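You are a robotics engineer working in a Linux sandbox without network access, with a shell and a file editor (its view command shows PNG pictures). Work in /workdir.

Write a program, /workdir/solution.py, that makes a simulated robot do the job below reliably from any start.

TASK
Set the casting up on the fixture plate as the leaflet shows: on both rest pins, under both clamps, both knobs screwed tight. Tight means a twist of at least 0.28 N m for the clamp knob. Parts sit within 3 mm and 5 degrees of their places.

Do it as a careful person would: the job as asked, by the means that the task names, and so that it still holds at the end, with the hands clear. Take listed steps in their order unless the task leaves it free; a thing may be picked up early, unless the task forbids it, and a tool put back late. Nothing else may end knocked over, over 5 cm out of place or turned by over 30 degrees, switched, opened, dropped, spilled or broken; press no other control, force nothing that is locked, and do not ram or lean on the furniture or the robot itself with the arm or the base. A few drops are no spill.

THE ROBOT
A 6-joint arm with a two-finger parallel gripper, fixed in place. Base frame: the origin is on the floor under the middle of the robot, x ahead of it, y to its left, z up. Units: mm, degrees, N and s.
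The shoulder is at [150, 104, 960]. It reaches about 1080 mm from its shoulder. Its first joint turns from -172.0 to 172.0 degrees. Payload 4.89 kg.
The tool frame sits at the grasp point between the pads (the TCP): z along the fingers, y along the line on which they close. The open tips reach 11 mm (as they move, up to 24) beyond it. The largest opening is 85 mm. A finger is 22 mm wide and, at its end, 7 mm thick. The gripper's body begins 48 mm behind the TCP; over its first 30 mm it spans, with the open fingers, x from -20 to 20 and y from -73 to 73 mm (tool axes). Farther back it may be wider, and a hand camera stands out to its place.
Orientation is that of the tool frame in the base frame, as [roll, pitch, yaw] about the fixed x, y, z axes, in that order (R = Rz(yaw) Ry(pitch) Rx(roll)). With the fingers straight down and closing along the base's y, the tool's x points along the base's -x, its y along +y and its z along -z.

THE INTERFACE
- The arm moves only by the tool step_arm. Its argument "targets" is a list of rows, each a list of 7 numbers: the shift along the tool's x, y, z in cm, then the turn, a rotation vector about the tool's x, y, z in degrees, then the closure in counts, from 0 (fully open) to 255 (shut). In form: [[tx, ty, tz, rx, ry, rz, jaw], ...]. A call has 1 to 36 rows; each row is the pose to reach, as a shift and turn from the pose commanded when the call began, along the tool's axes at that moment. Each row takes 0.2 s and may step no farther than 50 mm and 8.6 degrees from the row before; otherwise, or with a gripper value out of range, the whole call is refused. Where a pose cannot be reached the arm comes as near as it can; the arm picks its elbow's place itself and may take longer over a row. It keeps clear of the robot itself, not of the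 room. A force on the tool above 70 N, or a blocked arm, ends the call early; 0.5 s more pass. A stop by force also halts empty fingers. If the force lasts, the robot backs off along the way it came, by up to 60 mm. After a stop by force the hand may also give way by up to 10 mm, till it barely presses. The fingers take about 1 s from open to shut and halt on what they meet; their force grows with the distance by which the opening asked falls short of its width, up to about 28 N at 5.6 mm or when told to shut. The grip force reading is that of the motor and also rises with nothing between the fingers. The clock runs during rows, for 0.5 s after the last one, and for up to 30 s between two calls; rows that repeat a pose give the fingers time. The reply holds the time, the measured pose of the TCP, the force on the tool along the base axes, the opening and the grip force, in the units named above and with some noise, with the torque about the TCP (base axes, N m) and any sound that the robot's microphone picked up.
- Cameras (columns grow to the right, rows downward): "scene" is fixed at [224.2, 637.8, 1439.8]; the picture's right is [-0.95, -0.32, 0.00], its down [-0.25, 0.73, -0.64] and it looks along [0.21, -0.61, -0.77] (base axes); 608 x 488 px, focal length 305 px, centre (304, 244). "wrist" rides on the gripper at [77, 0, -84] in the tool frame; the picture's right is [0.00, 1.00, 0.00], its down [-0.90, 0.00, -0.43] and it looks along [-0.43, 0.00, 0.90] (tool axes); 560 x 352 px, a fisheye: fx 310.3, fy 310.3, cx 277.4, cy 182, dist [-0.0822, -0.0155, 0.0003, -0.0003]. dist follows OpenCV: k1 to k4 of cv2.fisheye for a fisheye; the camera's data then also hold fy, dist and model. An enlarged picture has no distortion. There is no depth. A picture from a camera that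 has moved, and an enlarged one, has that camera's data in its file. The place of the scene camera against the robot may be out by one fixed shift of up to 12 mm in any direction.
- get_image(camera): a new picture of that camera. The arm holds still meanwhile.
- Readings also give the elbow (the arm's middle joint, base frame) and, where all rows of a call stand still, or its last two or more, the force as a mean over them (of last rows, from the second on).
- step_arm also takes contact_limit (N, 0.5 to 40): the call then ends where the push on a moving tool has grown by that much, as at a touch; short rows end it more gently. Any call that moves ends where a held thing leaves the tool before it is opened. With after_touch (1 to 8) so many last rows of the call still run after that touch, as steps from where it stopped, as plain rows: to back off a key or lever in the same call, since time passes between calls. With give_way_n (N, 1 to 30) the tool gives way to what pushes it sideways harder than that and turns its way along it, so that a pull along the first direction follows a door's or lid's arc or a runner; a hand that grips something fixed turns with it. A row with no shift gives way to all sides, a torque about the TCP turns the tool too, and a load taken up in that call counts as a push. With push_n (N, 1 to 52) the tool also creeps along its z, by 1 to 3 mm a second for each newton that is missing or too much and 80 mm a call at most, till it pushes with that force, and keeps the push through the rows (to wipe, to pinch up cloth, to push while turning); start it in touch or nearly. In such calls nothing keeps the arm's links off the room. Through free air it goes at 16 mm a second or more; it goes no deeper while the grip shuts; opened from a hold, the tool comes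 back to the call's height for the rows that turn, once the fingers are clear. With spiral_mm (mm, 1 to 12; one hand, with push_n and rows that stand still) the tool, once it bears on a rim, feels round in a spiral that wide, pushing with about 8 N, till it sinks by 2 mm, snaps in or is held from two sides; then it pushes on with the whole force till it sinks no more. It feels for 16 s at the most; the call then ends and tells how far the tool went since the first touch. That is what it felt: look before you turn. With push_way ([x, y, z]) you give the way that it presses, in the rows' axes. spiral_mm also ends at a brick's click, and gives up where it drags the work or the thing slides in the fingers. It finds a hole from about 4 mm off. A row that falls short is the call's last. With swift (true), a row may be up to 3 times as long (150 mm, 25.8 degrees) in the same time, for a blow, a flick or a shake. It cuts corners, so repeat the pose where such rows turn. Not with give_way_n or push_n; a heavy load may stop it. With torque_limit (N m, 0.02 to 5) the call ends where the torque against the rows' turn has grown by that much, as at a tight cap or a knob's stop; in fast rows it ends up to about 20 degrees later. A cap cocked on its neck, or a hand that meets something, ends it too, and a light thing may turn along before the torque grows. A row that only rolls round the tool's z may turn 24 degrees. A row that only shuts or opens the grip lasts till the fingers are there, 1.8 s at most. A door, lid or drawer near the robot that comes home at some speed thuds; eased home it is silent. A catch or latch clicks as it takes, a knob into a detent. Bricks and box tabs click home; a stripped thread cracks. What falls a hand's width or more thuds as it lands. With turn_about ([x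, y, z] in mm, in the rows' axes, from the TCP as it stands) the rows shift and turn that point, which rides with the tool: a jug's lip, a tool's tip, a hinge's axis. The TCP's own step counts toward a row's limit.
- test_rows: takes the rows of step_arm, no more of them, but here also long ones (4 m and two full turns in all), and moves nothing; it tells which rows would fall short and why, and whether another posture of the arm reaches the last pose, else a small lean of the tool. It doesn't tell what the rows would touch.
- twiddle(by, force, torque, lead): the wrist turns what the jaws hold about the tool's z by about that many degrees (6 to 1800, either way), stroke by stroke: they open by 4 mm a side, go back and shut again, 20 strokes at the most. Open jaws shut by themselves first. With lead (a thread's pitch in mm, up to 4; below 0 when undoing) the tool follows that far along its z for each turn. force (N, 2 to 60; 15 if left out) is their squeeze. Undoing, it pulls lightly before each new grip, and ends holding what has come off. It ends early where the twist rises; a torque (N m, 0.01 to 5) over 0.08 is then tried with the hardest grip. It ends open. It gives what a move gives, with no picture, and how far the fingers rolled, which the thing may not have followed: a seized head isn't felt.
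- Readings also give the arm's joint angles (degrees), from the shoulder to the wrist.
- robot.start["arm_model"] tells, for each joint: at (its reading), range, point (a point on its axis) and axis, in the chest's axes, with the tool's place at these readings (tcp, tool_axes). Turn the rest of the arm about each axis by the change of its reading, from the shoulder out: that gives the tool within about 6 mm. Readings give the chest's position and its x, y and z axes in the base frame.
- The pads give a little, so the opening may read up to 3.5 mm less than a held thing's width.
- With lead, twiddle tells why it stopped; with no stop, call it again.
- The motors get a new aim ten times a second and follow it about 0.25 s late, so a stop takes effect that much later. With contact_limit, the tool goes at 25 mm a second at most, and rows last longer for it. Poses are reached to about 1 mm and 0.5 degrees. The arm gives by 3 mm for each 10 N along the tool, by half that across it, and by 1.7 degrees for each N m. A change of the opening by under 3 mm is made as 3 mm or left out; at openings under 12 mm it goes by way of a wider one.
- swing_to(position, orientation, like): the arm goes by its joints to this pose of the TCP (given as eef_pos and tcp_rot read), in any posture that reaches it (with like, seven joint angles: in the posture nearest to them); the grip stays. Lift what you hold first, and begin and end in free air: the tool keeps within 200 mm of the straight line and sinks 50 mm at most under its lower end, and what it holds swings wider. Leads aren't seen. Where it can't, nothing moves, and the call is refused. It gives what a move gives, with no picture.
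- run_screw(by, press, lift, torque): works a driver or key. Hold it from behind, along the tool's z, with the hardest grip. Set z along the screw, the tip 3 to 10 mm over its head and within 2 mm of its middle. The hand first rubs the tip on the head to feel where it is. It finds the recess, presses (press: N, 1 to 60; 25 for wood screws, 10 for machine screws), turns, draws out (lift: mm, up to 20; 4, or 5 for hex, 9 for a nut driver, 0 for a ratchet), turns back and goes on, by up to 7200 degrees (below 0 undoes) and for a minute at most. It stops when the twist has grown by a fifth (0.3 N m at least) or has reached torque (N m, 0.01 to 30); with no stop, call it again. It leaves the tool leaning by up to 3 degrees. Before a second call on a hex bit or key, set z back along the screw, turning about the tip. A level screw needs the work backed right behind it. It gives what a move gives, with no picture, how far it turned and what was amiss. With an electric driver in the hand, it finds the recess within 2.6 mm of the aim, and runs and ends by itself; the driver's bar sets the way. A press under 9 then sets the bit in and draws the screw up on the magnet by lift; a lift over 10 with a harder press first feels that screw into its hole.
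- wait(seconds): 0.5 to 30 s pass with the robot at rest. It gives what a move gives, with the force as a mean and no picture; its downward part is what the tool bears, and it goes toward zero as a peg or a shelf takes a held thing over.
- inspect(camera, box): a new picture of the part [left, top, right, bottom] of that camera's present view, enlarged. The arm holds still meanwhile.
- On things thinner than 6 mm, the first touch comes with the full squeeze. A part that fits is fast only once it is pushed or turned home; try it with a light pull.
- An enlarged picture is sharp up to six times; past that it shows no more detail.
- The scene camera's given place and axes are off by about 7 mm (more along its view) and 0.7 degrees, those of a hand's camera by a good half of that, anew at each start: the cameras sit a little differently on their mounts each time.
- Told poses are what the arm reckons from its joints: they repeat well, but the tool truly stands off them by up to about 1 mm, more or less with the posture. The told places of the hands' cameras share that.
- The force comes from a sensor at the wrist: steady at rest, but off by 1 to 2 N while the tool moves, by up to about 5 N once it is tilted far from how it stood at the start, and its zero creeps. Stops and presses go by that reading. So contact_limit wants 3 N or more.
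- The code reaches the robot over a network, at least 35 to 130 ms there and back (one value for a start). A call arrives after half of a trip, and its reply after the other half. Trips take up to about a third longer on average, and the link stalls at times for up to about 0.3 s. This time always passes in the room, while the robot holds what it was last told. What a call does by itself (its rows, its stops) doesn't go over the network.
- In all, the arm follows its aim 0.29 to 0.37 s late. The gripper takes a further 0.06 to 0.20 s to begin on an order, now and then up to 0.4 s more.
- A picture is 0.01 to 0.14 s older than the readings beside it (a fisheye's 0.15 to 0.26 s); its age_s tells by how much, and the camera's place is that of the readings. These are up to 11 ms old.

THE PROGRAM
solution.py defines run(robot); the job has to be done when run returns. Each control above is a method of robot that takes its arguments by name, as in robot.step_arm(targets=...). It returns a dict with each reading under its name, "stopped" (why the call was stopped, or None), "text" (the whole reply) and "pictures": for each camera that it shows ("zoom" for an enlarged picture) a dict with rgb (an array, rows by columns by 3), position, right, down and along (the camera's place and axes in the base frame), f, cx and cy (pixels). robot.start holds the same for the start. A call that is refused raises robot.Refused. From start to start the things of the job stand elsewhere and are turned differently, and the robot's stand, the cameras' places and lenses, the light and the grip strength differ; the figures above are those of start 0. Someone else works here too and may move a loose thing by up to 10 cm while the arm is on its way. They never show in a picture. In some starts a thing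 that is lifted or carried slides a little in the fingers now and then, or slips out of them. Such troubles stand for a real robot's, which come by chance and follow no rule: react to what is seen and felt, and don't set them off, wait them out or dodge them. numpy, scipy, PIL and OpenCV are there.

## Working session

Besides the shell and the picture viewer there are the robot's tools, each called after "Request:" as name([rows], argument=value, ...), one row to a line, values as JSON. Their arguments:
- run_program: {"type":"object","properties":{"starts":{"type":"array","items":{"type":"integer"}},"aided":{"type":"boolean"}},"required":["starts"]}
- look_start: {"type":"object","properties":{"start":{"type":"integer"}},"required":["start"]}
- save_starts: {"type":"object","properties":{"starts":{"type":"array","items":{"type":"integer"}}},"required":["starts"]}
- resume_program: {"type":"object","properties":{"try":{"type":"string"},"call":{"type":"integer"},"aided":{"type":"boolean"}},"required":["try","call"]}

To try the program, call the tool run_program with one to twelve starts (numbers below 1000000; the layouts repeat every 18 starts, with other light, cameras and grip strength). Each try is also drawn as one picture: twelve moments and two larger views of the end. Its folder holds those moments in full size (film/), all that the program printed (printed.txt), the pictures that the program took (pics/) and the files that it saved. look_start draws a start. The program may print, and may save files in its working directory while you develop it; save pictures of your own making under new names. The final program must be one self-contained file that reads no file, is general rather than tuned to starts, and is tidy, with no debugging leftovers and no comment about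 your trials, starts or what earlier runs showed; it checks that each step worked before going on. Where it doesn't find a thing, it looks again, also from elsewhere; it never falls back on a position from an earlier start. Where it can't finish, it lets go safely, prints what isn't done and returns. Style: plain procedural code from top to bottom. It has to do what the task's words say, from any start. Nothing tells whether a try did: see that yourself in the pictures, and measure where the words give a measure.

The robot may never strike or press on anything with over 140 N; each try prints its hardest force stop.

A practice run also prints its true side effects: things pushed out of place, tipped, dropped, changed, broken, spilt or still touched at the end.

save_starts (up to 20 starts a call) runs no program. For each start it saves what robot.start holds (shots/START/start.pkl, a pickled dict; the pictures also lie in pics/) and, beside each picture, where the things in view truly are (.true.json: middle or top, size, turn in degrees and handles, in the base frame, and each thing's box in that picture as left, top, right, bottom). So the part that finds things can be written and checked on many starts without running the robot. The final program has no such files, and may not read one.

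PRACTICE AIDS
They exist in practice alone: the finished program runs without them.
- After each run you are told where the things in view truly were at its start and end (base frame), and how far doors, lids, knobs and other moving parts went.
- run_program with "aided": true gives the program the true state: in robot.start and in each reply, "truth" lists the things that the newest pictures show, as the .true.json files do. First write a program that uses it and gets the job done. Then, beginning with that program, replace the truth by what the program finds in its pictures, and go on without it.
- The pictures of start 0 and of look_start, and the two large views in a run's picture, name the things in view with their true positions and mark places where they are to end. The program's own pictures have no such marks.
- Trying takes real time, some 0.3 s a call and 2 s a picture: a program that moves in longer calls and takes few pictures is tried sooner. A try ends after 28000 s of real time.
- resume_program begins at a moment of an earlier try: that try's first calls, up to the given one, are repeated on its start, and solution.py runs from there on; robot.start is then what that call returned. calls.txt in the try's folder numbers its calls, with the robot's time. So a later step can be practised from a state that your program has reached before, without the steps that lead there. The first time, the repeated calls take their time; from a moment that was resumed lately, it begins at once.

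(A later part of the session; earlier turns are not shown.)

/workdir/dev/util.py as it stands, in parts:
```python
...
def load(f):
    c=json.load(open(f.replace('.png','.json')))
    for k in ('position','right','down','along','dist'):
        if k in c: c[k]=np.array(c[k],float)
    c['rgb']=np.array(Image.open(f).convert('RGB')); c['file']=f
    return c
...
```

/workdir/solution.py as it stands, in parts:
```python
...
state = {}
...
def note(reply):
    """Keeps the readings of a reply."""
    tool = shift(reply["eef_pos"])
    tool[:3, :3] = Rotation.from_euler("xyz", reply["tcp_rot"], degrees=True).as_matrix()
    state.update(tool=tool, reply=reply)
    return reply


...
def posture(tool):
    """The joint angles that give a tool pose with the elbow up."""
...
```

Request:
run_program(starts=[134,135,136,137,138,139,140,141,142,143,144,145])

```text
start 134: the program ran to its end; ended at 1417 s after 573 calls; force stops 0; side effects: none; picture: runs/029_start134/film.png
truly, at the start (base frame, mm): bearing casting middle [66.0, 735.0, 757.0], turned -170.0 degrees; rest pin middle [-146.0, 798.0, 759.0], turned -83.0 degrees; heel clamp middle [310.0, 438.0, 750.0], turned 97.0 degrees; rest pin middle [205.0, 498.0, 759.0], turned 113.0 degrees; heel clamp middle [414.0, 642.0, 750.0], turned -134.0 degrees; clamp knob middle [264.0, 736.0, 756.0], turned 162.0 degrees; clamp knob middle [194.0, 770.0, 756.0], turned 87.0 degrees
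truly, at the end (base frame, mm): bearing casting middle [160.0, 630.0, 786.0], turned -175.0 degrees; rest pin middle [199.0, 633.0, 766.0], turned -139.0 degrees; heel clamp middle [239.0, 636.0, 781.0], turned 5.0 degrees; heel clamp middle [83.0, 622.0, 781.0], turned -175.0 degrees; clamp knob middle [86.0, 623.0, 813.0], turned 129.0 degrees; clamp knob middle [236.0, 636.0, 813.0], turned 111.0 degrees; leaflet middle [109.0, 910.0, 875.0], turned 6.0 degrees
The casting is clamped; its knobs bear at least 0.48 and 0.48 N m.

start 135: the program ran to its end; ended at 2296 s after 915 calls; force stops 0; side effects: none; picture: runs/029_start135/film.png
truly, at the start (base frame, mm): bearing casting middle [619.0, -339.0, 755.0], turned -72.0 degrees; rest pin middle [644.0, -535.0, 757.0], turned 62.0 degrees; heel clamp middle [385.0, -670.0, 758.0], turned 23.0 degrees; rest pin middle [580.0, -488.0, 757.0], turned -96.0 degrees; heel clamp middle [335.0, -830.0, 748.0], turned -173.0 degrees; clamp knob middle [515.0, -598.0, 753.0], turned 69.0 degrees; clamp knob middle [308.0, -711.0, 753.0], turned 48.0 degrees
truly, at the end (base frame, mm): bearing casting middle [477.0, -482.0, 784.0], turned -134.0 degrees; heel clamp middle [531.0, -425.0, 778.0], turned 46.0 degrees; rest pin middle [451.0, -509.0, 764.0], turned -167.0 degrees; heel clamp middle [423.0, -537.0, 778.0], turned -135.0 degrees; clamp knob middle [425.0, -535.0, 810.0], turned 105.0 degrees; clamp knob middle [529.0, -427.0, 810.0], turned 112.0 degrees; leaflet middle [740.0, -656.0, 873.0], turned -130.0 degrees
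Setback: the pin is no longer where it was
Setback: stopped in row 8: the held thing left the tool; the commanded pose is now the measured one
Setback: stopped in row 6: the held thing left the tool; the commanded pose is now the measured one
Setback: stopped in row 8: the held thing left the tool; the commanded pose is now the measured one
Setback: stopped in row 8: the held thing left the tool; the commanded pose is now the measured one
Setback: stopped in row 9: the held thing left the tool; the commanded pose is now the measured one
The casting is clamped; its knobs bear at least 0.53 and 0.47 N m.

start 136: the program ran to its end; ended at 2028 s after 884 calls; force stops 0; side effects: none; picture: runs/029_start136/film.png
truly, at the start (base frame, mm): bearing casting middle [28.0, 612.0, 760.0], turned 163.0 degrees; rest pin middle [260.0, 783.0, 762.0], turned -95.0 degrees; heel clamp middle [644.0, 836.0, 753.0], turned 178.0 degrees; rest pin middle [369.0, 729.0, 758.0], turned 115.0 degrees; heel clamp middle [493.0, 680.0, 762.0], turned 46.0 degrees; clamp knob middle [396.0, 790.0, 759.0], turned 3.0 degrees; clamp knob middle [496.0, 582.0, 759.0], turned 105.0 degrees
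truly, at the end (base frame, mm): bearing casting middle [364.0, 653.0, 789.0], turned -177.0 degrees; heel clamp middle [442.0, 657.0, 784.0], turned 3.0 degrees; rest pin middle [402.0, 654.0, 769.0], turned 80.0 degrees; heel clamp middle [286.0, 648.0, 784.0], turned -178.0 degrees; clamp knob middle [439.0, 656.0, 816.0], turned 94.0 degrees; clamp knob middle [289.0, 649.0, 816.0], turned 99.0 degrees; leaflet middle [297.0, 946.0, 878.0], turned 1.0 degrees
Setback: stopped in row 8: the held thing left the tool; the commanded pose is now the measured one
Setback: the part in the hand doesn't look as it should
Setback: stopped in row 6: the held thing left the tool; the commanded pose is now the measured one
Setback: stopped in row 6: the held thing left the tool; the commanded pose is now the measured one
The casting is clamped; its knobs bear at least 0.33 and 0.38 N m.

start 137: the program ran to its end; ended at 1533 s after 613 calls; force stops 0; side effects: none; picture: runs/029_start137/film.png
truly, at the start (base frame, mm): bearing casting middle [275.0, 468.0, 747.0], turned 59.0 degrees; rest pin middle [535.0, 650.0, 749.0], turned 119.0 degrees; heel clamp middle [838.0, 556.0, 740.0], turned 160.0 degrees; rest pin middle [239.0, 855.0, 749.0], turned -164.0 degrees; heel clamp middle [410.0, 604.0, 748.0], turned 93.0 degrees; clamp knob middle [712.0, 557.0, 745.0], turned -49.0 degrees; clamp knob middle [603.0, 439.0, 745.0], turned 161.0 degrees
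truly, at the end (base frame, mm): bearing casting middle [426.0, 562.0, 776.0], turned -13.0 degrees; heel clamp middle [349.0, 580.0, 770.0], turned 167.0 degrees; heel clamp middle [503.0, 545.0, 770.0], turned -14.0 degrees; clamp knob middle [499.0, 546.0, 802.0], turned 24.0 degrees; clamp knob middle [353.0, 580.0, 802.0], turned -156.0 degrees; leaflet middle [573.0, 826.0, 864.0], turned -11.0 degrees
The casting is clamped; its knobs bear at least 0.32 and 0.33 N m.

start 138: the program ran to its end; ended at 45 s after 50 calls; force stops 0; side effects: none; picture: runs/029_start138/film.png
truly, at the start (base frame, mm): bearing casting middle [550.0, -506.0, 746.0], turned 81.0 degrees; rest pin middle [298.0, -535.0, 748.0], turned 98.0 degrees; heel clamp middle [312.0, -474.0, 739.0], turned 29.0 degrees; rest pin middle [502.0, -750.0, 748.0], turned 157.0 degrees; heel clamp middle [94.0, -608.0, 739.0], turned 29.0 degrees; clamp knob middle [350.0, -765.0, 744.0], turned 106.0 degrees; clamp knob middle [162.0, -929.0, 744.0], turned 156.0 degrees
truly, at the end (base frame, mm): bearing casting middle [550.0, -506.0, 746.0], turned 81.0 degrees; rest pin middle [298.0, -535.0, 748.0], turned 98.0 degrees; heel clamp middle [312.0, -474.0, 739.0], turned 29.0 degrees; rest pin middle [502.0, -750.0, 748.0], turned 157.0 degrees; heel clamp middle [94.0, -608.0, 739.0], turned 29.0 degrees; clamp knob middle [350.0, -765.0, 744.0], turned 106.0 degrees; clamp knob middle [162.0, -929.0, 744.0], turned 156.0 degrees
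Setback: the fixture plate wasn't found
Setback: the fixture plate wasn't found
Setback: the fixture plate wasn't found
Setback: the fixture plate wasn't found
Setback: the fixture plate wasn't found
Not done: the first rest pin isn't in its place; the second rest pin isn't in its place; the casting isn't in its place; the first clamp isn't in its place; the second clamp isn't in its place; the first knob isn't in its place; the second knob isn't in its place

start 139: the program ran to its end; ended at 1401 s after 556 calls; force stops 0; side effects: none; picture: runs/029_start139/film.png
truly, at the start (base frame, mm): bearing casting middle [18.0, 622.0, 764.0], turned 169.0 degrees; rest pin middle [71.0, 724.0, 766.0], turned 122.0 degrees; heel clamp middle [211.0, 738.0, 765.0], turned 51.0 degrees; rest pin middle [131.0, 543.0, 766.0], turned -179.0 degrees; heel clamp middle [389.0, 766.0, 757.0], turned 14.0 degrees; clamp knob middle [473.0, 528.0, 762.0], turned -22.0 degrees; clamp knob middle [290.0, 767.0, 762.0], turned -165.0 degrees
truly, at the end (base frame, mm): bearing casting middle [228.0, 665.0, 793.0], turned 5.0 degrees; heel clamp middle [150.0, 658.0, 787.0], turned -175.0 degrees; heel clamp middle [305.0, 672.0, 787.0], turned 5.0 degrees; clamp knob middle [153.0, 658.0, 819.0], turned 68.0 degrees; clamp knob middle [302.0, 671.0, 819.0], turned -144.0 degrees; leaflet middle [103.0, 917.0, 881.0], turned -4.0 degrees
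Setback: stopped in row 6: the held thing left the tool; the commanded pose is now the measured one
The casting is clamped; its knobs bear at least 0.49 and 0.48 N m.

start 140: the program ran to its end; ended at 1865 s after 777 calls; force stops 0; side effects: none; picture: runs/029_start140/film.png
truly, at the start (base frame, mm): bearing casting middle [338.0, 460.0, 752.0], turned 115.0 degrees; rest pin middle [537.0, 321.0, 749.0], turned -36.0 degrees; heel clamp middle [830.0, 232.0, 745.0], turned 81.0 degrees; rest pin middle [492.0, 669.0, 754.0], turned 142.0 degrees; heel clamp middle [740.0, 368.0, 754.0], turned 50.0 degrees; clamp knob middle [777.0, 119.0, 751.0], turned -81.0 degrees; clamp knob middle [645.0, 464.0, 751.0], turned 82.0 degrees
truly, at the end (base frame, mm): bearing casting middle [611.0, 378.0, 781.0], turned 139.0 degrees; rest pin middle [640.0, 353.0, 761.0], turned 35.0 degrees; heel clamp middle [552.0, 429.0, 776.0], turned 138.0 degrees; heel clamp middle [670.0, 326.0, 776.0], turned -42.0 degrees; clamp knob middle [554.0, 427.0, 808.0], turned 35.0 degrees; clamp knob middle [668.0, 329.0, 808.0], turned 61.0 degrees; leaflet middle [889.0, 519.0, 870.0], turned -35.0 degrees
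Setback: stopped in row 9: the held thing left the tool; the commanded pose is now the measured one
Setback: stopped in row 17: the held thing left the tool; the commanded pose is now the measured one
Setback: the part in the hand doesn't look as it should
The casting is clamped; its knobs bear at least 0.31 and 0.33 N m.

start 141: the program ran to its end; ended at 1245 s after 479 calls; force stops 0; side effects: none; picture: runs/029_start141/film.png
truly, at the start (base frame, mm): bearing casting middle [357.0, 571.0, 750.0], turned 126.0 degrees; rest pin middle [351.0, 452.0, 752.0], turned -137.0 degrees; heel clamp middle [502.0, 282.0, 743.0], turned -165.0 degrees; heel clamp middle [822.0, 290.0, 743.0], turned -178.0 degrees; clamp knob middle [643.0, 557.0, 748.0], turned 25.0 degrees; clamp knob middle [739.0, 520.0, 748.0], turned 34.0 degrees
truly, at the end (base frame, mm): bearing casting middle [581.0, 455.0, 779.0], turned -31.0 degrees; heel clamp middle [514.0, 496.0, 773.0], turned 149.0 degrees; rest pin middle [614.0, 436.0, 759.0], turned -101.0 degrees; heel clamp middle [649.0, 415.0, 773.0], turned -31.0 degrees; clamp knob middle [646.0, 418.0, 805.0], turned 57.0 degrees; clamp knob middle [517.0, 494.0, 805.0], turned 92.0 degrees; leaflet middle [767.0, 673.0, 867.0], turned -32.0 degrees
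The casting is clamped; its knobs bear at least 0.51 and 0.50 N m.

start 142: the program ran to its end; ended at 1332 s after 510 calls; force stops 0; side effects: none; picture: runs/029_start142/film.png
truly, at the start (base frame, mm): bearing casting middle [362.0, 572.0, 759.0], turned 156.0 degrees; rest pin middle [465.0, 397.0, 761.0], turned 2.0 degrees; heel clamp middle [691.0, 191.0, 761.0], turned -61.0 degrees; rest pin middle [438.0, 309.0, 761.0], turned -135.0 degrees; heel clamp middle [485.0, 172.0, 752.0], turned 28.0 degrees; clamp knob middle [972.0, 173.0, 758.0], turned 143.0 degrees; clamp knob middle [724.0, 334.0, 758.0], turned 47.0 degrees
truly, at the end (base frame, mm): bearing casting middle [605.0, 279.0, 788.0], turned 138.0 degrees; heel clamp middle [664.0, 226.0, 783.0], turned -42.0 degrees; rest pin middle [634.0, 253.0, 768.0], turned -163.0 degrees; heel clamp middle [547.0, 331.0, 783.0], turned 138.0 degrees; clamp knob middle [662.0, 229.0, 815.0], turned 169.0 degrees; clamp knob middle [550.0, 328.0, 815.0], turned 106.0 degrees; leaflet middle [845.0, 488.0, 877.0], turned -51.0 degrees
The casting is clamped; its knobs bear at least 0.50 and 0.49 N m.

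start 143: the program ran to its end; ended at 1584 s after 660 calls; force stops 0; side effects: none; picture: runs/029_start143/film.png
truly, at the start (base frame, mm): bearing casting middle [266.0, 533.0, 756.0], turned -48.0 degrees; rest pin middle [443.0, 396.0, 758.0], turned 20.0 degrees; heel clamp middle [775.0, 392.0, 749.0], turned -117.0 degrees; rest pin middle [685.0, 477.0, 758.0], turned -5.0 degrees; heel clamp middle [858.0, 263.0, 749.0], turned 83.0 degrees; clamp knob middle [687.0, 185.0, 755.0], turned -121.0 degrees; clamp knob middle [500.0, 210.0, 755.0], turned 139.0 degrees; leaflet middle [735.0, 614.0, 874.0], turned -35.0 degrees
truly, at the end (base frame, mm): bearing casting middle [577.0, 343.0, 785.0], turned 147.0 degrees; heel clamp middle [644.0, 300.0, 780.0], turned -33.0 degrees; heel clamp middle [511.0, 385.0, 780.0], turned 147.0 degrees; clamp knob middle [515.0, 383.0, 812.0], turned -137.0 degrees; clamp knob middle [641.0, 302.0, 812.0], turned 163.0 degrees; leaflet middle [735.0, 614.0, 874.0], turned -35.0 degrees
The casting is clamped; its knobs bear at least 0.46 and 0.47 N m.

start 144: the program ran to its end; ended at 1611 s after 662 calls; force stops 0; side effects: none; picture: runs/029_start144/film.png
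truly, at the start (base frame, mm): bearing casting middle [321.0, 446.0, 748.0], turned 50.0 degrees; rest pin middle [413.0, 518.0, 750.0], turned 55.0 degrees; heel clamp middle [651.0, 62.0, 741.0], turned 101.0 degrees; rest pin middle [390.0, 438.0, 750.0], turned 42.0 degrees; heel clamp middle [719.0, 374.0, 741.0], turned -140.0 degrees; clamp knob middle [904.0, 224.0, 746.0], turned -121.0 degrees; clamp knob middle [749.0, 126.0, 746.0], turned -95.0 degrees
truly, at the end (base frame, mm): bearing casting middle [597.0, 315.0, 777.0], turned -42.0 degrees; rest pin middle [625.0, 290.0, 757.0], turned -6.0 degrees; heel clamp middle [539.0, 368.0, 771.0], turned 138.0 degrees; rest pin middle [569.0, 341.0, 757.0], turned 3.0 degrees; heel clamp middle [655.0, 263.0, 771.0], turned -42.0 degrees; clamp knob middle [653.0, 265.0, 803.0], turned -76.0 degrees; clamp knob middle [541.0, 366.0, 803.0], turned 16.0 degrees; leaflet middle [778.0, 533.0, 866.0], turned -41.0 degrees
Setback: a part has shifted
The casting is clamped; its knobs bear at least 0.38 and 0.39 N m.

start 145: the program ran to its end; ended at 1576 s after 656 calls; force stops 0; side effects: none; picture: runs/029_start145/film.png
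truly, at the start (base frame, mm): bearing casting middle [49.0, 771.0, 749.0], turned 4.0 degrees; rest pin middle [-65.0, 588.0, 751.0], turned -163.0 degrees; heel clamp middle [358.0, 805.0, 742.0], turned -158.0 degrees; rest pin middle [97.0, 717.0, 751.0], turned 106.0 degrees; heel clamp middle [463.0, 531.0, 742.0], turned 128.0 degrees; clamp knob middle [149.0, 565.0, 747.0], turned -89.0 degrees; clamp knob middle [216.0, 797.0, 747.0], turned -62.0 degrees
truly, at the end (base frame, mm): bearing casting middle [108.0, 651.0, 778.0], turned 11.0 degrees; heel clamp middle [30.0, 637.0, 772.0], turned -170.0 degrees; rest pin middle [145.0, 658.0, 758.0], turned 14.0 degrees; heel clamp middle [184.0, 664.0, 772.0], turned 9.0 degrees; clamp knob middle [34.0, 637.0, 804.0], turned -61.0 degrees; clamp knob middle [181.0, 664.0, 804.0], turned -28.0 degrees; leaflet middle [10.0, 920.0, 867.0], turned 13.0 degrees
The casting is clamped; its knobs bear at least 0.42 and 0.46 N m.
```

```bash
cd /workdir; cat runs/029_start138/calls.txt | cut -c1-260 | head -60; ls runs/029_start138/pics | head -50
```

```text
1 0.1 s get_image
2 1.4 s step_arm
3 2.4 s step_arm
4 3.4 s step_arm
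5 3.5 s get_image
6 4.8 s step_arm
7 5.8 s step_arm
8 6.8 s step_arm
9 7.8 s step_arm
10 8.8 s step_arm
11 8.9 s get_image
12 10.3 s step_arm
13 11.3 s step_arm
14 12.3 s step_arm
15 12.4 s get_image
16 13.7 s step_arm
17 14.7 s step_arm
18 15.7 s step_arm
19 16.7 s step_arm
20 17.7 s step_arm
21 17.9 s get_image
22 19.2 s step_arm
23 20.2 s step_arm
24 21.2 s step_arm
25 21.4 s get_image
26 22.7 s step_arm
27 23.7 s step_arm
28 24.7 s step_arm
29 25.7 s step_arm
30 26.7 s step_arm
31 26.9 s get_image
32 28.1 s step_arm
33 29.1 s step_arm
34 30.1 s step_arm
35 30.2 s get_image
36 31.5 s step_arm
37 32.5 s step_arm
38 33.5 s step_arm
39 34.5 s step_arm
40 35.6 s step_arm
41 35.7 s get_image
42 37.0 s step_arm
43 38.0 s step_arm
44 39.0 s step_arm
45 39.2 s get_image
46 40.5 s step_arm
47 41.4 s step_arm
48 42.4 s step_arm
49 43.4 s step_arm
50 44.5 s step_arm
000_scene.json
000_scene.png
000_wrist.json
000_wrist.png
001_scene.json
001_scene.png
005_scene.json
005_scene.png
012_scene.json
012_scene.png
016_scene.json
016_scene.png
023_scene.json
023_scene.png
027_scene.json
027_scene.png
034_scene.json
034_scene.png
038_scene.json
038_scene.png
045_scene.json
045_scene.png
049_scene.json
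049_scene.png
```

View /workdir/runs/029_start138/film.png

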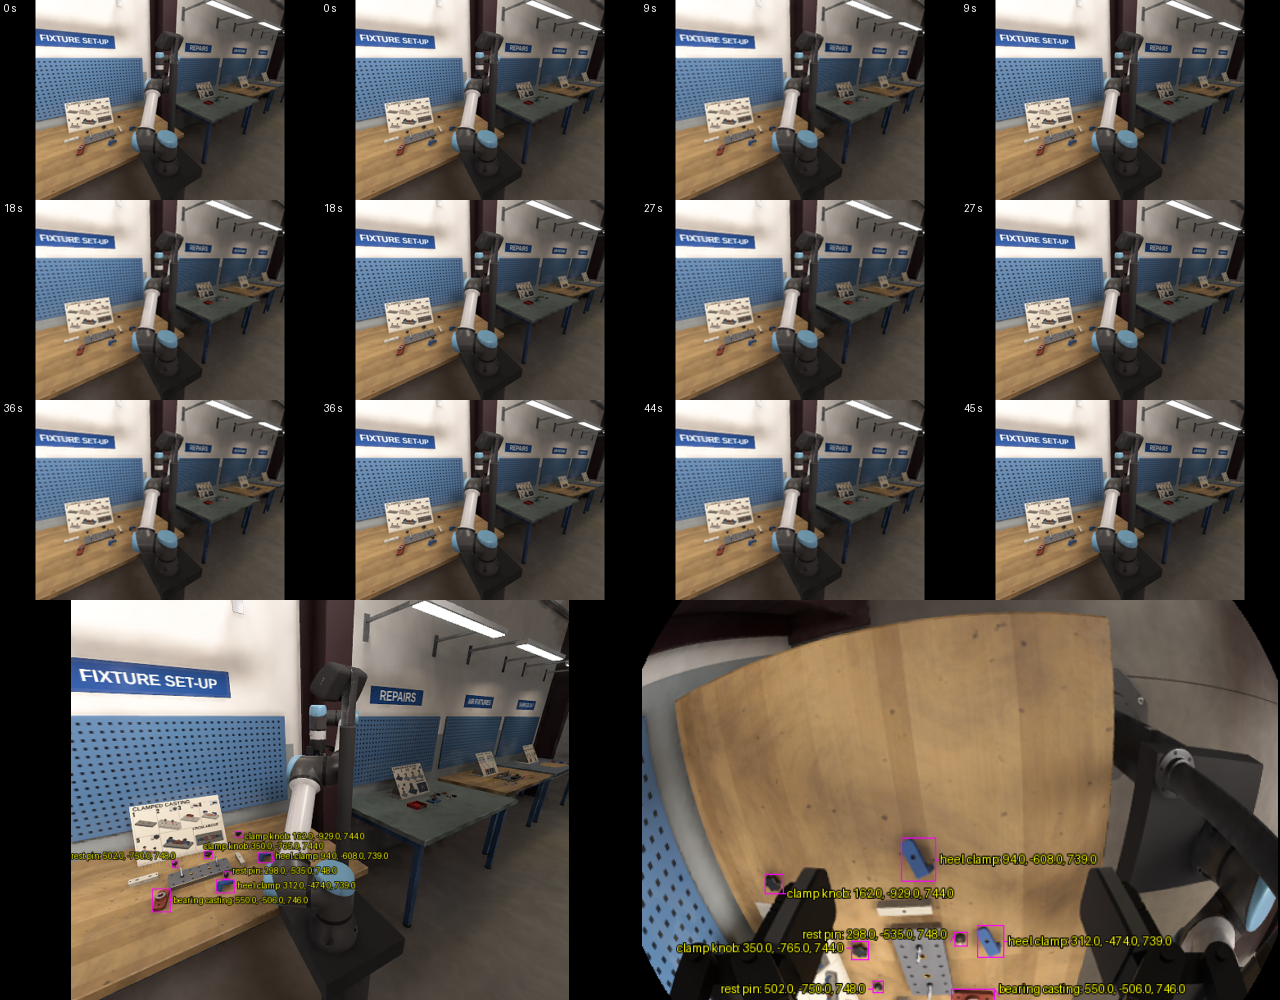

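Request:
save_starts(starts=[138])

```text
shots/138: start.pkl, pics/000_scene.true.json, pics/000_wrist.true.json
```

```bash
cd /workdir; ls shots; python - <<'E'
import pickle,glob,numpy as np
import solution as S
for d in sorted(glob.glob('shots/*'),key=lambda s:int(s.split('/')[1])):
    s=pickle.load(open(d+'/start.pkl','rb'))
    S.state['shoulder']=np.add(s["chest position"], s["arm_model"]["point"][0])
    S.note(s)
    print(d, s['eef_pos'], s['tcp_rot'], s['joint angles'], S.posture(S.state['tool']).round(0))
E
```

```text
0
1
10
1008
1009
1010
1011
1012
1013
1014
1015
1016
1017
1018
1019
1020
1021
1022
1023
1024
1025
1038
1056
11
12
13
138
14
15
16
17
2
3
4
5
6
7
8
9
shots/0 [416.9, -131.8, 1009.2] [-179.9, 0.0, -179.9] [-40.8, -16.1, 0.0, 123.5, 107.5, 90.1, -40.9] [-41. -16.   0. 124. 107.  90. -41.]
shots/1 [421.1, 214.7, 1082.0] [179.9, 0.2, 180.0] [12.1, -12.4, 0.0, 109.9, 97.7, 90.0, 12.1] [ 12. -12.   0. 110.  98.  90.  12.]
shots/2 [235.8, 417.9, 1060.1] [-180.0, 0.0, -180.0] [50.0, -6.8, 0.0, 108.6, 101.7, 90.0, 50.0] [ 50.  -7.   0. 109. 102.  90.  50.]
shots/3 [-87.4, 486.0, 1025.3] [-180.0, 0.0, -179.9] [91.6, 2.1, 0.0, 105.3, 107.4, 90.0, 91.5] [ 92.   2.   0. 105. 107.  90.  91.]
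shots/4 [41.0, 509.6, 1103.6] [180.0, 0.0, -180.0] [76.9, 0.3, 0.0, 95.5, 95.8, 90.0, 76.9] [77.  0.  0. 95. 96. 90. 77.]
shots/5 [523.0, 200.3, 1061.7] [180.0, -0.1, 180.0] [8.0, 0.4, 0.0, 101.5, 101.8, 90.0, 8.0] [  8.   0.   0. 102. 102.  90.   8.]
shots/6 [559.4, -35.5, 1095.2] [-180.0, 0.0, -180.0] [-19.6, -0.9, 0.0, 97.9, 97.0, 90.0, -19.7] [-20.  -1.   0.  98.  97.  90. -20.]
shots/7 [337.6, 314.1, 1071.2] [180.0, 0.0, 180.0] [29.9, -12.2, 0.0, 111.3, 99.0, 90.0, 29.9] [ 30. -12.   0. 111.  99.  90.  30.]
shots/8 [335.4, 446.4, 1028.7] [-180.0, 0.0, -179.9] [43.5, 4.3, 0.0, 102.5, 106.8, 90.0, 43.4] [ 44.   4.   0. 103. 107.  90.  43.]
shots/9 [69.2, -529.6, 1060.3] [180.0, 0.0, 179.9] [-103.7, 3.9, 0.0, 98.1, 102.1, 90.0, -103.6] [-104.    4.    0.   98.  102.   90. -104.]
shots/10 [529.1, 314.5, 1073.9] [180.0, 0.1, -179.9] [20.1, 8.3, 0.0, 91.2, 99.6, 90.0, 20.1] [ 20.   8.   0.  91. 100.  90.  20.]
shots/11 [525.3, 194.6, 1088.6] [180.0, -0.1, -180.0] [7.3, -0.2, 0.0, 98.2, 97.9, 90.0, 7.3] [ 7. -0.  0. 98. 98. 90.  7.]
shots/12 [522.3, 267.1, 1107.4] [-179.9, 0.1, 179.8] [15.5, 3.5, 0.0, 91.6, 95.2, 90.1, 15.8] [16.  4.  0. 92. 95. 90. 16.]
shots/13 [244.2, 362.4, 1085.8] [180.0, 0.0, -180.0] [43.8, -14.4, 0.0, 110.8, 96.4, 90.0, 43.8] [ 44. -14.   0. 111.  96.  90.  44.]
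shots/14 [315.3, 417.5, 1069.0] [-180.0, 0.0, -179.9] [42.7, -1.9, 0.0, 102.8, 100.9, 90.0, 42.6] [ 43.  -2.   0. 103. 101.  90.  43.]
shots/15 [260.5, 555.9, 1070.0] [180.0, 0.0, 180.0] [57.1, 12.1, 0.0, 87.3, 99.4, 90.0, 57.1] [57. 12.  0. 87. 99. 90. 57.]
shots/16 [267.0, 422.9, 1007.6] [-180.0, 0.1, 180.0] [47.4, -2.3, 0.0, 112.4, 110.2, 90.0, 47.4] [ 47.  -2.   0. 112. 110.  90.  47.]
shots/17 [383.6, 458.0, 1048.9] [180.0, 0.0, -179.8] [40.9, 8.5, 0.0, 94.6, 103.1, 90.0, 40.8] [ 41.   8.   0.  95. 103.  90.  41.]
shots/138 [-183.7, -529.4, 1185.1] [180.0, 0.0, -179.9] [-128.0, 50.8, 0.0, 8.8, 239.6, -90.0, 51.9] [-128.   11.    0.   72.   83.   90. -128.]
shots/1008 [607.7, -68.5, 1026.1] [-180.0, 0.0, 180.0] [-21.2, 8.1, 0.0, 98.6, 106.7, 90.0, -21.2] [-21.   8.   0.  99. 107.  90. -21.]
shots/1009 [-46.4, 525.7, 997.8] [180.0, 0.1, -180.0] [87.0, 7.3, 0.0, 103.9, 111.2, 90.1, 87.0] [ 87.   7.   0. 104. 111.  90.  87.]
shots/1010 [265.2, 409.9, 1018.5] [179.9, 0.0, 180.0] [46.4, -4.6, 0.0, 112.9, 108.4, 89.9, 46.3] [ 46.  -5.   0. 113. 108.  90.  46.]
shots/1011 [517.2, 216.0, 1010.4] [180.0, 0.0, 180.0] [9.9, 2.5, 0.0, 107.2, 109.7, 90.0, 9.9] [ 10.   2.   0. 107. 110.  90.  10.]
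shots/1012 [284.1, 496.5, 1092.2] [180.0, 0.1, -179.9] [51.5, 5.3, 0.0, 92.0, 97.3, 90.0, 51.4] [52.  5.  0. 92. 97. 90. 51.]
shots/1013 [439.8, 178.1, 1060.0] [-179.9, 0.0, -180.0] [6.6, -11.8, 0.0, 112.7, 100.9, 90.1, 6.6] [  7. -12.   0. 113. 101.  90.   7.]
shots/1014 [513.6, -151.8, 1062.8] [-180.0, 0.0, -179.9] [-34.8, -3.3, 0.0, 105.1, 101.8, 90.0, -34.8] [-35.  -3.   0. 105. 102.  90. -35.]
shots/1015 [155.8, 477.6, 1073.7] [180.0, 0.1, -179.9] [62.8, -2.4, 0.0, 102.5, 100.2, 90.1, 62.7] [ 63.  -2.   0. 103. 100.  90.  63.]
shots/1016 [389.7, 389.3, 1100.0] [-180.0, 0.1, -179.9] [34.5, 0.3, 0.0, 96.0, 96.4, 90.0, 34.5] [35.  0.  0. 96. 96. 90. 34.]
shots/1017 [191.3, -488.0, 1106.1] [-179.9, 0.0, 180.0] [-90.3, -0.5, 0.0, 95.9, 95.5, 90.0, -90.3] [-90.  -0.   0.  96.  96.  90. -90.]
shots/1018 [523.4, 253.9, 1107.9] [180.0, 0.1, 179.9] [14.0, 2.7, 0.0, 92.4, 95.2, 90.0, 14.2] [14.  3.  0. 92. 95. 90. 14.]
shots/1019 [220.2, 583.9, 1062.1] [-179.9, 0.0, 179.9] [61.9, 14.3, 0.0, 85.6, 99.8, 90.0, 61.9] [ 62.  14.   0.  86. 100.  90.  62.]
shots/1020 [556.8, -66.0, 1078.5] [180.0, 0.0, -180.0] [-23.1, -0.5, 0.0, 100.0, 99.4, 90.0, -23.1] [-23.  -1.   0. 100.  99.  90. -23.]
shots/1021 [455.0, 456.5, 1095.5] [180.0, 0.0, 180.0] [36.3, 13.4, 0.0, 81.9, 95.3, 90.0, 36.3] [36. 13.  0. 82. 95. 90. 36.]
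shots/1022 [426.1, 290.1, 1039.8] [180.0, -0.1, -179.9] [21.7, -4.2, 0.0, 109.2, 105.0, 89.9, 21.7] [ 22.  -4.   0. 109. 105.  90.  22.]
shots/1023 [560.4, -2.0, 1094.7] [180.0, 0.0, 180.0] [-15.8, -0.9, 0.0, 97.9, 97.0, 90.0, -15.7] [-16.  -1.   0.  98.  97.  90. -16.]
shots/1024 [269.1, 418.9, 1083.6] [180.0, 0.0, -180.0] [46.9, -5.3, 0.0, 103.7, 98.4, 90.0, 46.8] [ 47.  -5.   0. 104.  98.  90.  47.]
shots/1025 [348.6, 470.5, 1044.7] [-180.0, 0.0, -180.0] [44.5, 7.5, 0.0, 96.5, 104.0, 90.0, 44.5] [ 44.   7.   0.  97. 104.  90.  44.]
shots/1038 [537.0, 127.3, 1100.2] [-180.0, 0.0, 180.0] [-0.8, -1.9, 0.0, 98.1, 96.2, 90.0, -0.8] [-1. -2.  0. 98. 96. 90. -1.]
shots/1056 [427.5, 427.5, 1035.3] [-180.0, 0.0, 180.0] [35.6, 9.3, 0.0, 95.7, 105.1, 90.0, 35.6] [ 36.   9.   0.  96. 105.  90.  36.]
```

Request:
save_starts(starts=[2000,2001,2002,2003,2004,2005,2006,2007,2008,2009,2010,2011,2012,2013,2014,2015,2016,2017,2018,2019])

```text
shots/2000: start.pkl, pics/000_scene.true.json, pics/000_wrist.true.json
shots/2001: start.pkl, pics/000_scene.true.json, pics/000_wrist.true.json
shots/2002: start.pkl, pics/000_scene.true.json, pics/000_wrist.true.json
shots/2003: start.pkl, pics/000_scene.true.json, pics/000_wrist.true.json
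shots/2004: start.pkl, pics/000_scene.true.json, pics/000_wrist.true.json
shots/2005: start.pkl, pics/000_scene.true.json, pics/000_wrist.true.json
shots/2006: start.pkl, pics/000_scene.true.json, pics/000_wrist.true.json
shots/2007: start.pkl, pics/000_scene.true.json, pics/000_wrist.true.json
shots/2008: start.pkl, pics/000_scene.true.json, pics/000_wrist.true.json
shots/2009: start.pkl, pics/000_scene.true.json, pics/000_wrist.true.json
shots/2010: start.pkl, pics/000_scene.true.json, pics/000_wrist.true.json
shots/2011: start.pkl, pics/000_scene.true.json, pics/000_wrist.true.json
shots/2012: start.pkl, pics/000_scene.true.json, pics/000_wrist.true.json
shots/2013: start.pkl, pics/000_scene.true.json, pics/000_wrist.true.json
shots/2014: start.pkl, pics/000_scene.true.json, pics/000_wrist.true.json
shots/2015: start.pkl, pics/000_scene.true.json, pics/000_wrist.true.json
shots/2016: start.pkl, pics/000_scene.true.json, pics/000_wrist.true.json
shots/2017: start.pkl, pics/000_scene.true.json, pics/000_wrist.true.json
shots/2018: start.pkl, pics/000_scene.true.json, pics/000_wrist.true.json
shots/2019: start.pkl, pics/000_scene.true.json, pics/000_wrist.true.json
```

Request:
save_starts(starts=[2020,2021,2022,2023,2024,2025,2026,2027,2028,2029,2030,2031,2032,2033,2034,2035,2036,2037,2038,2039])

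```text
shots/2020: start.pkl, pics/000_scene.true.json, pics/000_wrist.true.json
shots/2021: start.pkl, pics/000_scene.true.json, pics/000_wrist.true.json
shots/2022: start.pkl, pics/000_scene.true.json, pics/000_wrist.true.json
shots/2023: start.pkl, pics/000_scene.true.json, pics/000_wrist.true.json
shots/2024: start.pkl, pics/000_scene.true.json, pics/000_wrist.true.json
shots/2025: start.pkl, pics/000_scene.true.json, pics/000_wrist.true.json
shots/2026: start.pkl, pics/000_scene.true.json, pics/000_wrist.true.json
shots/2027: start.pkl, pics/000_scene.true.json, pics/000_wrist.true.json
shots/2028: start.pkl, pics/000_scene.true.json, pics/000_wrist.true.json
shots/2029: start.pkl, pics/000_scene.true.json, pics/000_wrist.true.json
shots/2030: start.pkl, pics/000_scene.true.json, pics/000_wrist.true.json
shots/2031: start.pkl, pics/000_scene.true.json, pics/000_wrist.true.json
shots/2032: start.pkl, pics/000_scene.true.json, pics/000_wrist.true.json
shots/2033: start.pkl, pics/000_scene.true.json, pics/000_wrist.true.json
shots/2034: start.pkl, pics/000_scene.true.json, pics/000_wrist.true.json
shots/2035: start.pkl, pics/000_scene.true.json, pics/000_wrist.true.json
shots/2036: start.pkl, pics/000_scene.true.json, pics/000_wrist.true.json
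shots/2037: start.pkl, pics/000_scene.true.json, pics/000_wrist.true.json
shots/2038: start.pkl, pics/000_scene.true.json, pics/000_wrist.true.json
shots/2039: start.pkl, pics/000_scene.true.json, pics/000_wrist.true.json
```

Request:
save_starts(starts=[2040,2041,2042,2043,2044,2045,2046,2047,2048,2049,2050,2051,2052,2053,2054,2055,2056,2057,2058,2059])

```text
shots/2040: start.pkl, pics/000_scene.true.json, pics/000_wrist.true.json
shots/2041: start.pkl, pics/000_scene.true.json, pics/000_wrist.true.json
shots/2042: start.pkl, pics/000_scene.true.json, pics/000_wrist.true.json
shots/2043: start.pkl, pics/000_scene.true.json, pics/000_wrist.true.json
shots/2044: start.pkl, pics/000_scene.true.json, pics/000_wrist.true.json
shots/2045: start.pkl, pics/000_scene.true.json, pics/000_wrist.true.json
shots/2046: start.pkl, pics/000_scene.true.json, pics/000_wrist.true.json
shots/2047: start.pkl, pics/000_scene.true.json, pics/000_wrist.true.json
shots/2048: start.pkl, pics/000_scene.true.json, pics/000_wrist.true.json
shots/2049: start.pkl, pics/000_scene.true.json, pics/000_wrist.true.json
shots/2050: start.pkl, pics/000_scene.true.json, pics/000_wrist.true.json
shots/2051: start.pkl, pics/000_scene.true.json, pics/000_wrist.true.json
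shots/2052: start.pkl, pics/000_scene.true.json, pics/000_wrist.true.json
shots/2053: start.pkl, pics/000_scene.true.json, pics/000_wrist.true.json
shots/2054: start.pkl, pics/000_scene.true.json, pics/000_wrist.true.json
shots/2055: start.pkl, pics/000_scene.true.json, pics/000_wrist.true.json
shots/2056: start.pkl, pics/000_scene.true.json, pics/000_wrist.true.json
shots/2057: start.pkl, pics/000_scene.true.json, pics/000_wrist.true.json
shots/2058: start.pkl, pics/000_scene.true.json, pics/000_wrist.true.json
shots/2059: start.pkl, pics/000_scene.true.json, pics/000_wrist.true.json
```

Request:
save_starts(starts=[2060,2061,2062,2063,2064,2065,2066,2067,2068,2069,2070,2071,2072,2073,2074,2075,2076,2077,2078,2079])

```text
shots/2060: start.pkl, pics/000_scene.true.json, pics/000_wrist.true.json
shots/2061: start.pkl, pics/000_scene.true.json, pics/000_wrist.true.json
shots/2062: start.pkl, pics/000_scene.true.json, pics/000_wrist.true.json
shots/2063: start.pkl, pics/000_scene.true.json, pics/000_wrist.true.json
shots/2064: start.pkl, pics/000_scene.true.json, pics/000_wrist.true.json
shots/2065: start.pkl, pics/000_scene.true.json, pics/000_wrist.true.json
shots/2066: start.pkl, pics/000_scene.true.json, pics/000_wrist.true.json
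shots/2067: start.pkl, pics/000_scene.true.json, pics/000_wrist.true.json
shots/2068: start.pkl, pics/000_scene.true.json, pics/000_wrist.true.json
shots/2069: start.pkl, pics/000_scene.true.json, pics/000_wrist.true.json
shots/2070: start.pkl, pics/000_scene.true.json, pics/000_wrist.true.json
shots/2071: start.pkl, pics/000_scene.true.json, pics/000_wrist.true.json
shots/2072: start.pkl, pics/000_scene.true.json, pics/000_wrist.true.json
shots/2073: start.pkl, pics/000_scene.true.json, pics/000_wrist.true.json
shots/2074: start.pkl, pics/000_scene.true.json, pics/000_wrist.true.json
shots/2075: start.pkl, pics/000_scene.true.json, pics/000_wrist.true.json
shots/2076: start.pkl, pics/000_scene.true.json, pics/000_wrist.true.json
shots/2077: start.pkl, pics/000_scene.true.json, pics/000_wrist.true.json
shots/2078: start.pkl, pics/000_scene.true.json, pics/000_wrist.true.json
shots/2079: start.pkl, pics/000_scene.true.json, pics/000_wrist.true.json
```

Request:
save_starts(starts=[2080,2081,2082,2083,2084,2085,2086,2087,2088,2089,2090,2091,2092,2093,2094,2095,2096,2097,2098,2099])

```text
shots/2080: start.pkl, pics/000_scene.true.json, pics/000_wrist.true.json
shots/2081: start.pkl, pics/000_scene.true.json, pics/000_wrist.true.json
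shots/2082: start.pkl, pics/000_scene.true.json, pics/000_wrist.true.json
shots/2083: start.pkl, pics/000_scene.true.json, pics/000_wrist.true.json
shots/2084: start.pkl, pics/000_scene.true.json, pics/000_wrist.true.json
shots/2085: start.pkl, pics/000_scene.true.json, pics/000_wrist.true.json
shots/2086: start.pkl, pics/000_scene.true.json, pics/000_wrist.true.json
shots/2087: start.pkl, pics/000_scene.true.json, pics/000_wrist.true.json
shots/2088: start.pkl, pics/000_scene.true.json, pics/000_wrist.true.json
shots/2089: start.pkl, pics/000_scene.true.json, pics/000_wrist.true.json
shots/2090: start.pkl, pics/000_scene.true.json, pics/000_wrist.true.json
shots/2091: start.pkl, pics/000_scene.true.json, pics/000_wrist.true.json
shots/2092: start.pkl, pics/000_scene.true.json, pics/000_wrist.true.json
shots/2093: start.pkl, pics/000_scene.true.json, pics/000_wrist.true.json
shots/2094: start.pkl, pics/000_scene.true.json, pics/000_wrist.true.json
shots/2095: start.pkl, pics/000_scene.true.json, pics/000_wrist.true.json
shots/2096: start.pkl, pics/000_scene.true.json, pics/000_wrist.true.json
shots/2097: start.pkl, pics/000_scene.true.json, pics/000_wrist.true.json
shots/2098: start.pkl, pics/000_scene.true.json, pics/000_wrist.true.json
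shots/2099: start.pkl, pics/000_scene.true.json, pics/000_wrist.true.json
```

Request:
save_starts(starts=[2100,2101,2102,2103,2104,2105,2106,2107,2108,2109,2110,2111,2112,2113,2114,2115,2116,2117,2118,2119])

```text
shots/2100: start.pkl, pics/000_scene.true.json, pics/000_wrist.true.json
shots/2101: start.pkl, pics/000_scene.true.json, pics/000_wrist.true.json
shots/2102: start.pkl, pics/000_scene.true.json, pics/000_wrist.true.json
shots/2103: start.pkl, pics/000_scene.true.json, pics/000_wrist.true.json
shots/2104: start.pkl, pics/000_scene.true.json, pics/000_wrist.true.json
shots/2105: start.pkl, pics/000_scene.true.json, pics/000_wrist.true.json
shots/2106: start.pkl, pics/000_scene.true.json, pics/000_wrist.true.json
shots/2107: start.pkl, pics/000_scene.true.json, pics/000_wrist.true.json
shots/2108: start.pkl, pics/000_scene.true.json, pics/000_wrist.true.json
shots/2109: start.pkl, pics/000_scene.true.json, pics/000_wrist.true.json
shots/2110: start.pkl, pics/000_scene.true.json, pics/000_wrist.true.json
shots/2111: start.pkl, pics/000_scene.true.json, pics/000_wrist.true.json
shots/2112: start.pkl, pics/000_scene.true.json, pics/000_wrist.true.json
shots/2113: start.pkl, pics/000_scene.true.json, pics/000_wrist.true.json
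shots/2114: start.pkl, pics/000_scene.true.json, pics/000_wrist.true.json
shots/2115: start.pkl, pics/000_scene.true.json, pics/000_wrist.true.json
shots/2116: start.pkl, pics/000_scene.true.json, pics/000_wrist.true.json
shots/2117: start.pkl, pics/000_scene.true.json, pics/000_wrist.true.json
shots/2118: start.pkl, pics/000_scene.true.json, pics/000_wrist.true.json
shots/2119: start.pkl, pics/000_scene.true.json, pics/000_wrist.true.json
```

Request:
save_starts(starts=[2120,2121,2122,2123,2124,2125,2126,2127,2128,2129,2130,2131,2132,2133,2134,2135,2136,2137,2138,2139])

```text
shots/2120: start.pkl, pics/000_scene.true.json, pics/000_wrist.true.json
shots/2121: start.pkl, pics/000_scene.true.json, pics/000_wrist.true.json
shots/2122: start.pkl, pics/000_scene.true.json, pics/000_wrist.true.json
shots/2123: start.pkl, pics/000_scene.true.json, pics/000_wrist.true.json
shots/2124: start.pkl, pics/000_scene.true.json, pics/000_wrist.true.json
shots/2125: start.pkl, pics/000_scene.true.json, pics/000_wrist.true.json
shots/2126: start.pkl, pics/000_scene.true.json, pics/000_wrist.true.json
shots/2127: start.pkl, pics/000_scene.true.json, pics/000_wrist.true.json
shots/2128: start.pkl, pics/000_scene.true.json, pics/000_wrist.true.json
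shots/2129: start.pkl, pics/000_scene.true.json, pics/000_wrist.true.json
shots/2130: start.pkl, pics/000_scene.true.json, pics/000_wrist.true.json
shots/2131: start.pkl, pics/000_scene.true.json, pics/000_wrist.true.json
shots/2132: start.pkl, pics/000_scene.true.json, pics/000_wrist.true.json
shots/2133: start.pkl, pics/000_scene.true.json, pics/000_wrist.true.json
shots/2134: start.pkl, pics/000_scene.true.json, pics/000_wrist.true.json
shots/2135: start.pkl, pics/000_scene.true.json, pics/000_wrist.true.json
shots/2136: start.pkl, pics/000_scene.true.json, pics/000_wrist.true.json
shots/2137: start.pkl, pics/000_scene.true.json, pics/000_wrist.true.json
shots/2138: start.pkl, pics/000_scene.true.json, pics/000_wrist.true.json
shots/2139: start.pkl, pics/000_scene.true.json, pics/000_wrist.true.json
```

Request:
save_starts(starts=[2140,2141,2142,2143,2144,2145,2146,2147,2148,2149,2150,2151,2152,2153,2154,2155,2156,2157,2158,2159])

```text
shots/2140: start.pkl, pics/000_scene.true.json, pics/000_wrist.true.json
shots/2141: start.pkl, pics/000_scene.true.json, pics/000_wrist.true.json
shots/2142: start.pkl, pics/000_scene.true.json, pics/000_wrist.true.json
shots/2143: start.pkl, pics/000_scene.true.json, pics/000_wrist.true.json
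shots/2144: start.pkl, pics/000_scene.true.json, pics/000_wrist.true.json
shots/2145: start.pkl, pics/000_scene.true.json, pics/000_wrist.true.json
shots/2146: start.pkl, pics/000_scene.true.json, pics/000_wrist.true.json
shots/2147: start.pkl, pics/000_scene.true.json, pics/000_wrist.true.json
shots/2148: start.pkl, pics/000_scene.true.json, pics/000_wrist.true.json
shots/2149: start.pkl, pics/000_scene.true.json, pics/000_wrist.true.json
shots/2150: start.pkl, pics/000_scene.true.json, pics/000_wrist.true.json
shots/2151: start.pkl, pics/000_scene.true.json, pics/000_wrist.true.json
shots/2152: start.pkl, pics/000_scene.true.json, pics/000_wrist.true.json
shots/2153: start.pkl, pics/000_scene.true.json, pics/000_wrist.true.json
shots/2154: start.pkl, pics/000_scene.true.json, pics/000_wrist.true.json
shots/2155: start.pkl, pics/000_scene.true.json, pics/000_wrist.true.json
shots/2156: start.pkl, pics/000_scene.true.json, pics/000_wrist.true.json
shots/2157: start.pkl, pics/000_scene.true.json, pics/000_wrist.true.json
shots/2158: start.pkl, pics/000_scene.true.json, pics/000_wrist.true.json
shots/2159: start.pkl, pics/000_scene.true.json, pics/000_wrist.true.json
```

```bash
cd /workdir; ls dev; python - <<'E'
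import pickle,json
s=pickle.load(open('shots/138/start.pkl','rb'))
print({k:v for k,v in s.items() if k not in('pictures','text')})
print(s.get('text'))
print(open('shots/138/pics/000_scene.true.json').read()[:700])
E
```

```text
a.png
arm.py
b.png
base.py
build.sh
cal0.py
cal1.py
cal12.npy
cal12b.npy
cal12c.npy
cal12d.npy
cal2.py
cal3.py
cal4.py
casting.png
cat.py
clamp.png
clampT.npy
dbg.py
dims.py
dims2.py
e.py
ed.py
final.sh
geo.py
knob.png
lib.py
m0.png
m1.png
m2.png
m_curve.py
m_curve2.py
m_drop.py
m_odd.py
m_off.py
m_probe.py
m_proof.py
mont.py
o0.png
o1.png
o2.png
o3.png
o4.png
o5.png
o6.png
o7.png
ov.py
pin.png
run_data.py
run_x1.py
run_x2.py
run_x3.py
run_x4.py
run_x5.py
show.sh
sum.sh
t_body.py
t_cam.py
t_col.py
t_fit.py
t_gap.py
t_guess.py
t_hand.py
t_hole.py
t_j.py
t_leaf.py
t_pin.py
t_plan.py
t_rec.py
t_rec2.py
t_stands.py
t_views.py
t_wide.py
t_wide0.py
turns.py
util.py
v_tag.py
x_res.py
yaws.py
{'stopped': None, 'time': 0.0, 'eef_pos': [-183.7, -529.4, 1185.1], 'tcp_rot': [180.0, 0.0, -179.9], 'contact_force': [0.0, 0.0, 0.0], 'torque': [0.0, 0.0, 0.0], 'grip_width': 85.2, 'finger_force': 0.1, 'joint angles': [-128.0, 50.8, 0.0, 8.8, 239.6, -90.0, 51.9], 'elbow': [-137.1, -264.1, 1228.9], 'chest position': [0.0, -0.1, 960.0], 'chest axes': [[1.0, 0.0005, 0.0], [-0.0005, 1.0, 0.0], [0.0, 0.0, 1.0]], 'arm_model': {'at': [-128.04, 50.76, 0.0, 8.83, 239.6, -90.02, 51.92], 'range': [[-170.0, 170.0], [-95.0, 112.0], [0.0, 0.0], [2.0, 164.0], [-66.0, 273.0], [-170.0, 170.0], [-175.0, 175.0]], 'point': [[60.0, 0.0, 0.0], [168.7, -85.0, 0.0], [168.7, -85.0, 0.0], [-137.3, -263.6, 268.8], [-345.6, -529.8, 467.3], [-245.6, -608.1, 467.3], [-184.0, -529.3, 367.3]], 'axis': [[0.0, 0.0, 1.0], [0.7876, -0.6162, 0.0], [0.0, 0.0, 0.0], [0.7876, -0.6162, 0.0], [-0.7876, 0.6162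, 0.0], [-0.6162, -0.7876, 0.0002], [-0.0003, 0.0, -1.0]], 'slides': [False, False, False, False, False, False, False], 'tcp': [-184.1, -529.3, 225.2], 'tool_axes': [[-1.0, -0.0008, 0.0003], [-0.0008, 1.0, 0.0], [-0.0003, 0.0, -1.0]]}}
time: 0.0
eef_pos: [-183.7, -529.4, 1185.1]
tcp_rot: [180.0, 0.0, -179.9]
contact_force: [0.0, 0.0, 0.0]
torque: [0.0, 0.0, 0.0]
grip_width: 85.2
finger_force: 0.1
joint angles: [-128.0, 50.8, 0.0, 8.8, 239.6, -90.0, 51.9]
elbow: [-137.1, -264.1, 1228.9]
chest position: [0.0, -0.1, 960.0]
chest axes: [[1.0, 0.0005, 0.0], [-0.0005, 1.0, 0.0], [0.0, 0.0, 1.0]]
{"time_s": 0.0, "things": [{"name": "bearing casting", "centre": [550.0, -506.0, 746.0], "size": [112.0, 42.0, 30.0], "yaw": 81.0, "tilt": 0, "foot_top_z": [731.0, 761.0], "box": [99, 352, 121, 380]}, {"name": "rest pin", "centre": [298.0, -535.0, 748.0], "size": [24.0, 24.0, 34.0], "yaw": 98.0, "tilt": 0, "foot_top_z": [731.0, 765.0], "box": [186, 331, 193, 340]}, {"name": "heel clamp", "centre": [312.0, -474.0, 739.0], "size": [70.0, 26.0, 37.0], "yaw": 29.0, "tilt": 23, "foot_top_z": [708.0, 770.0], "box": [177, 341, 199, 357]}, {"name": "rest pin", "centre": [502.0, -750.0, 748.0], "size": [24.0, 24.0, 34.0], "yaw": 157.0, "tilt": 0, "foot_top_z": [731.0, 765.0], "box": [123, 318, 130, 3
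```

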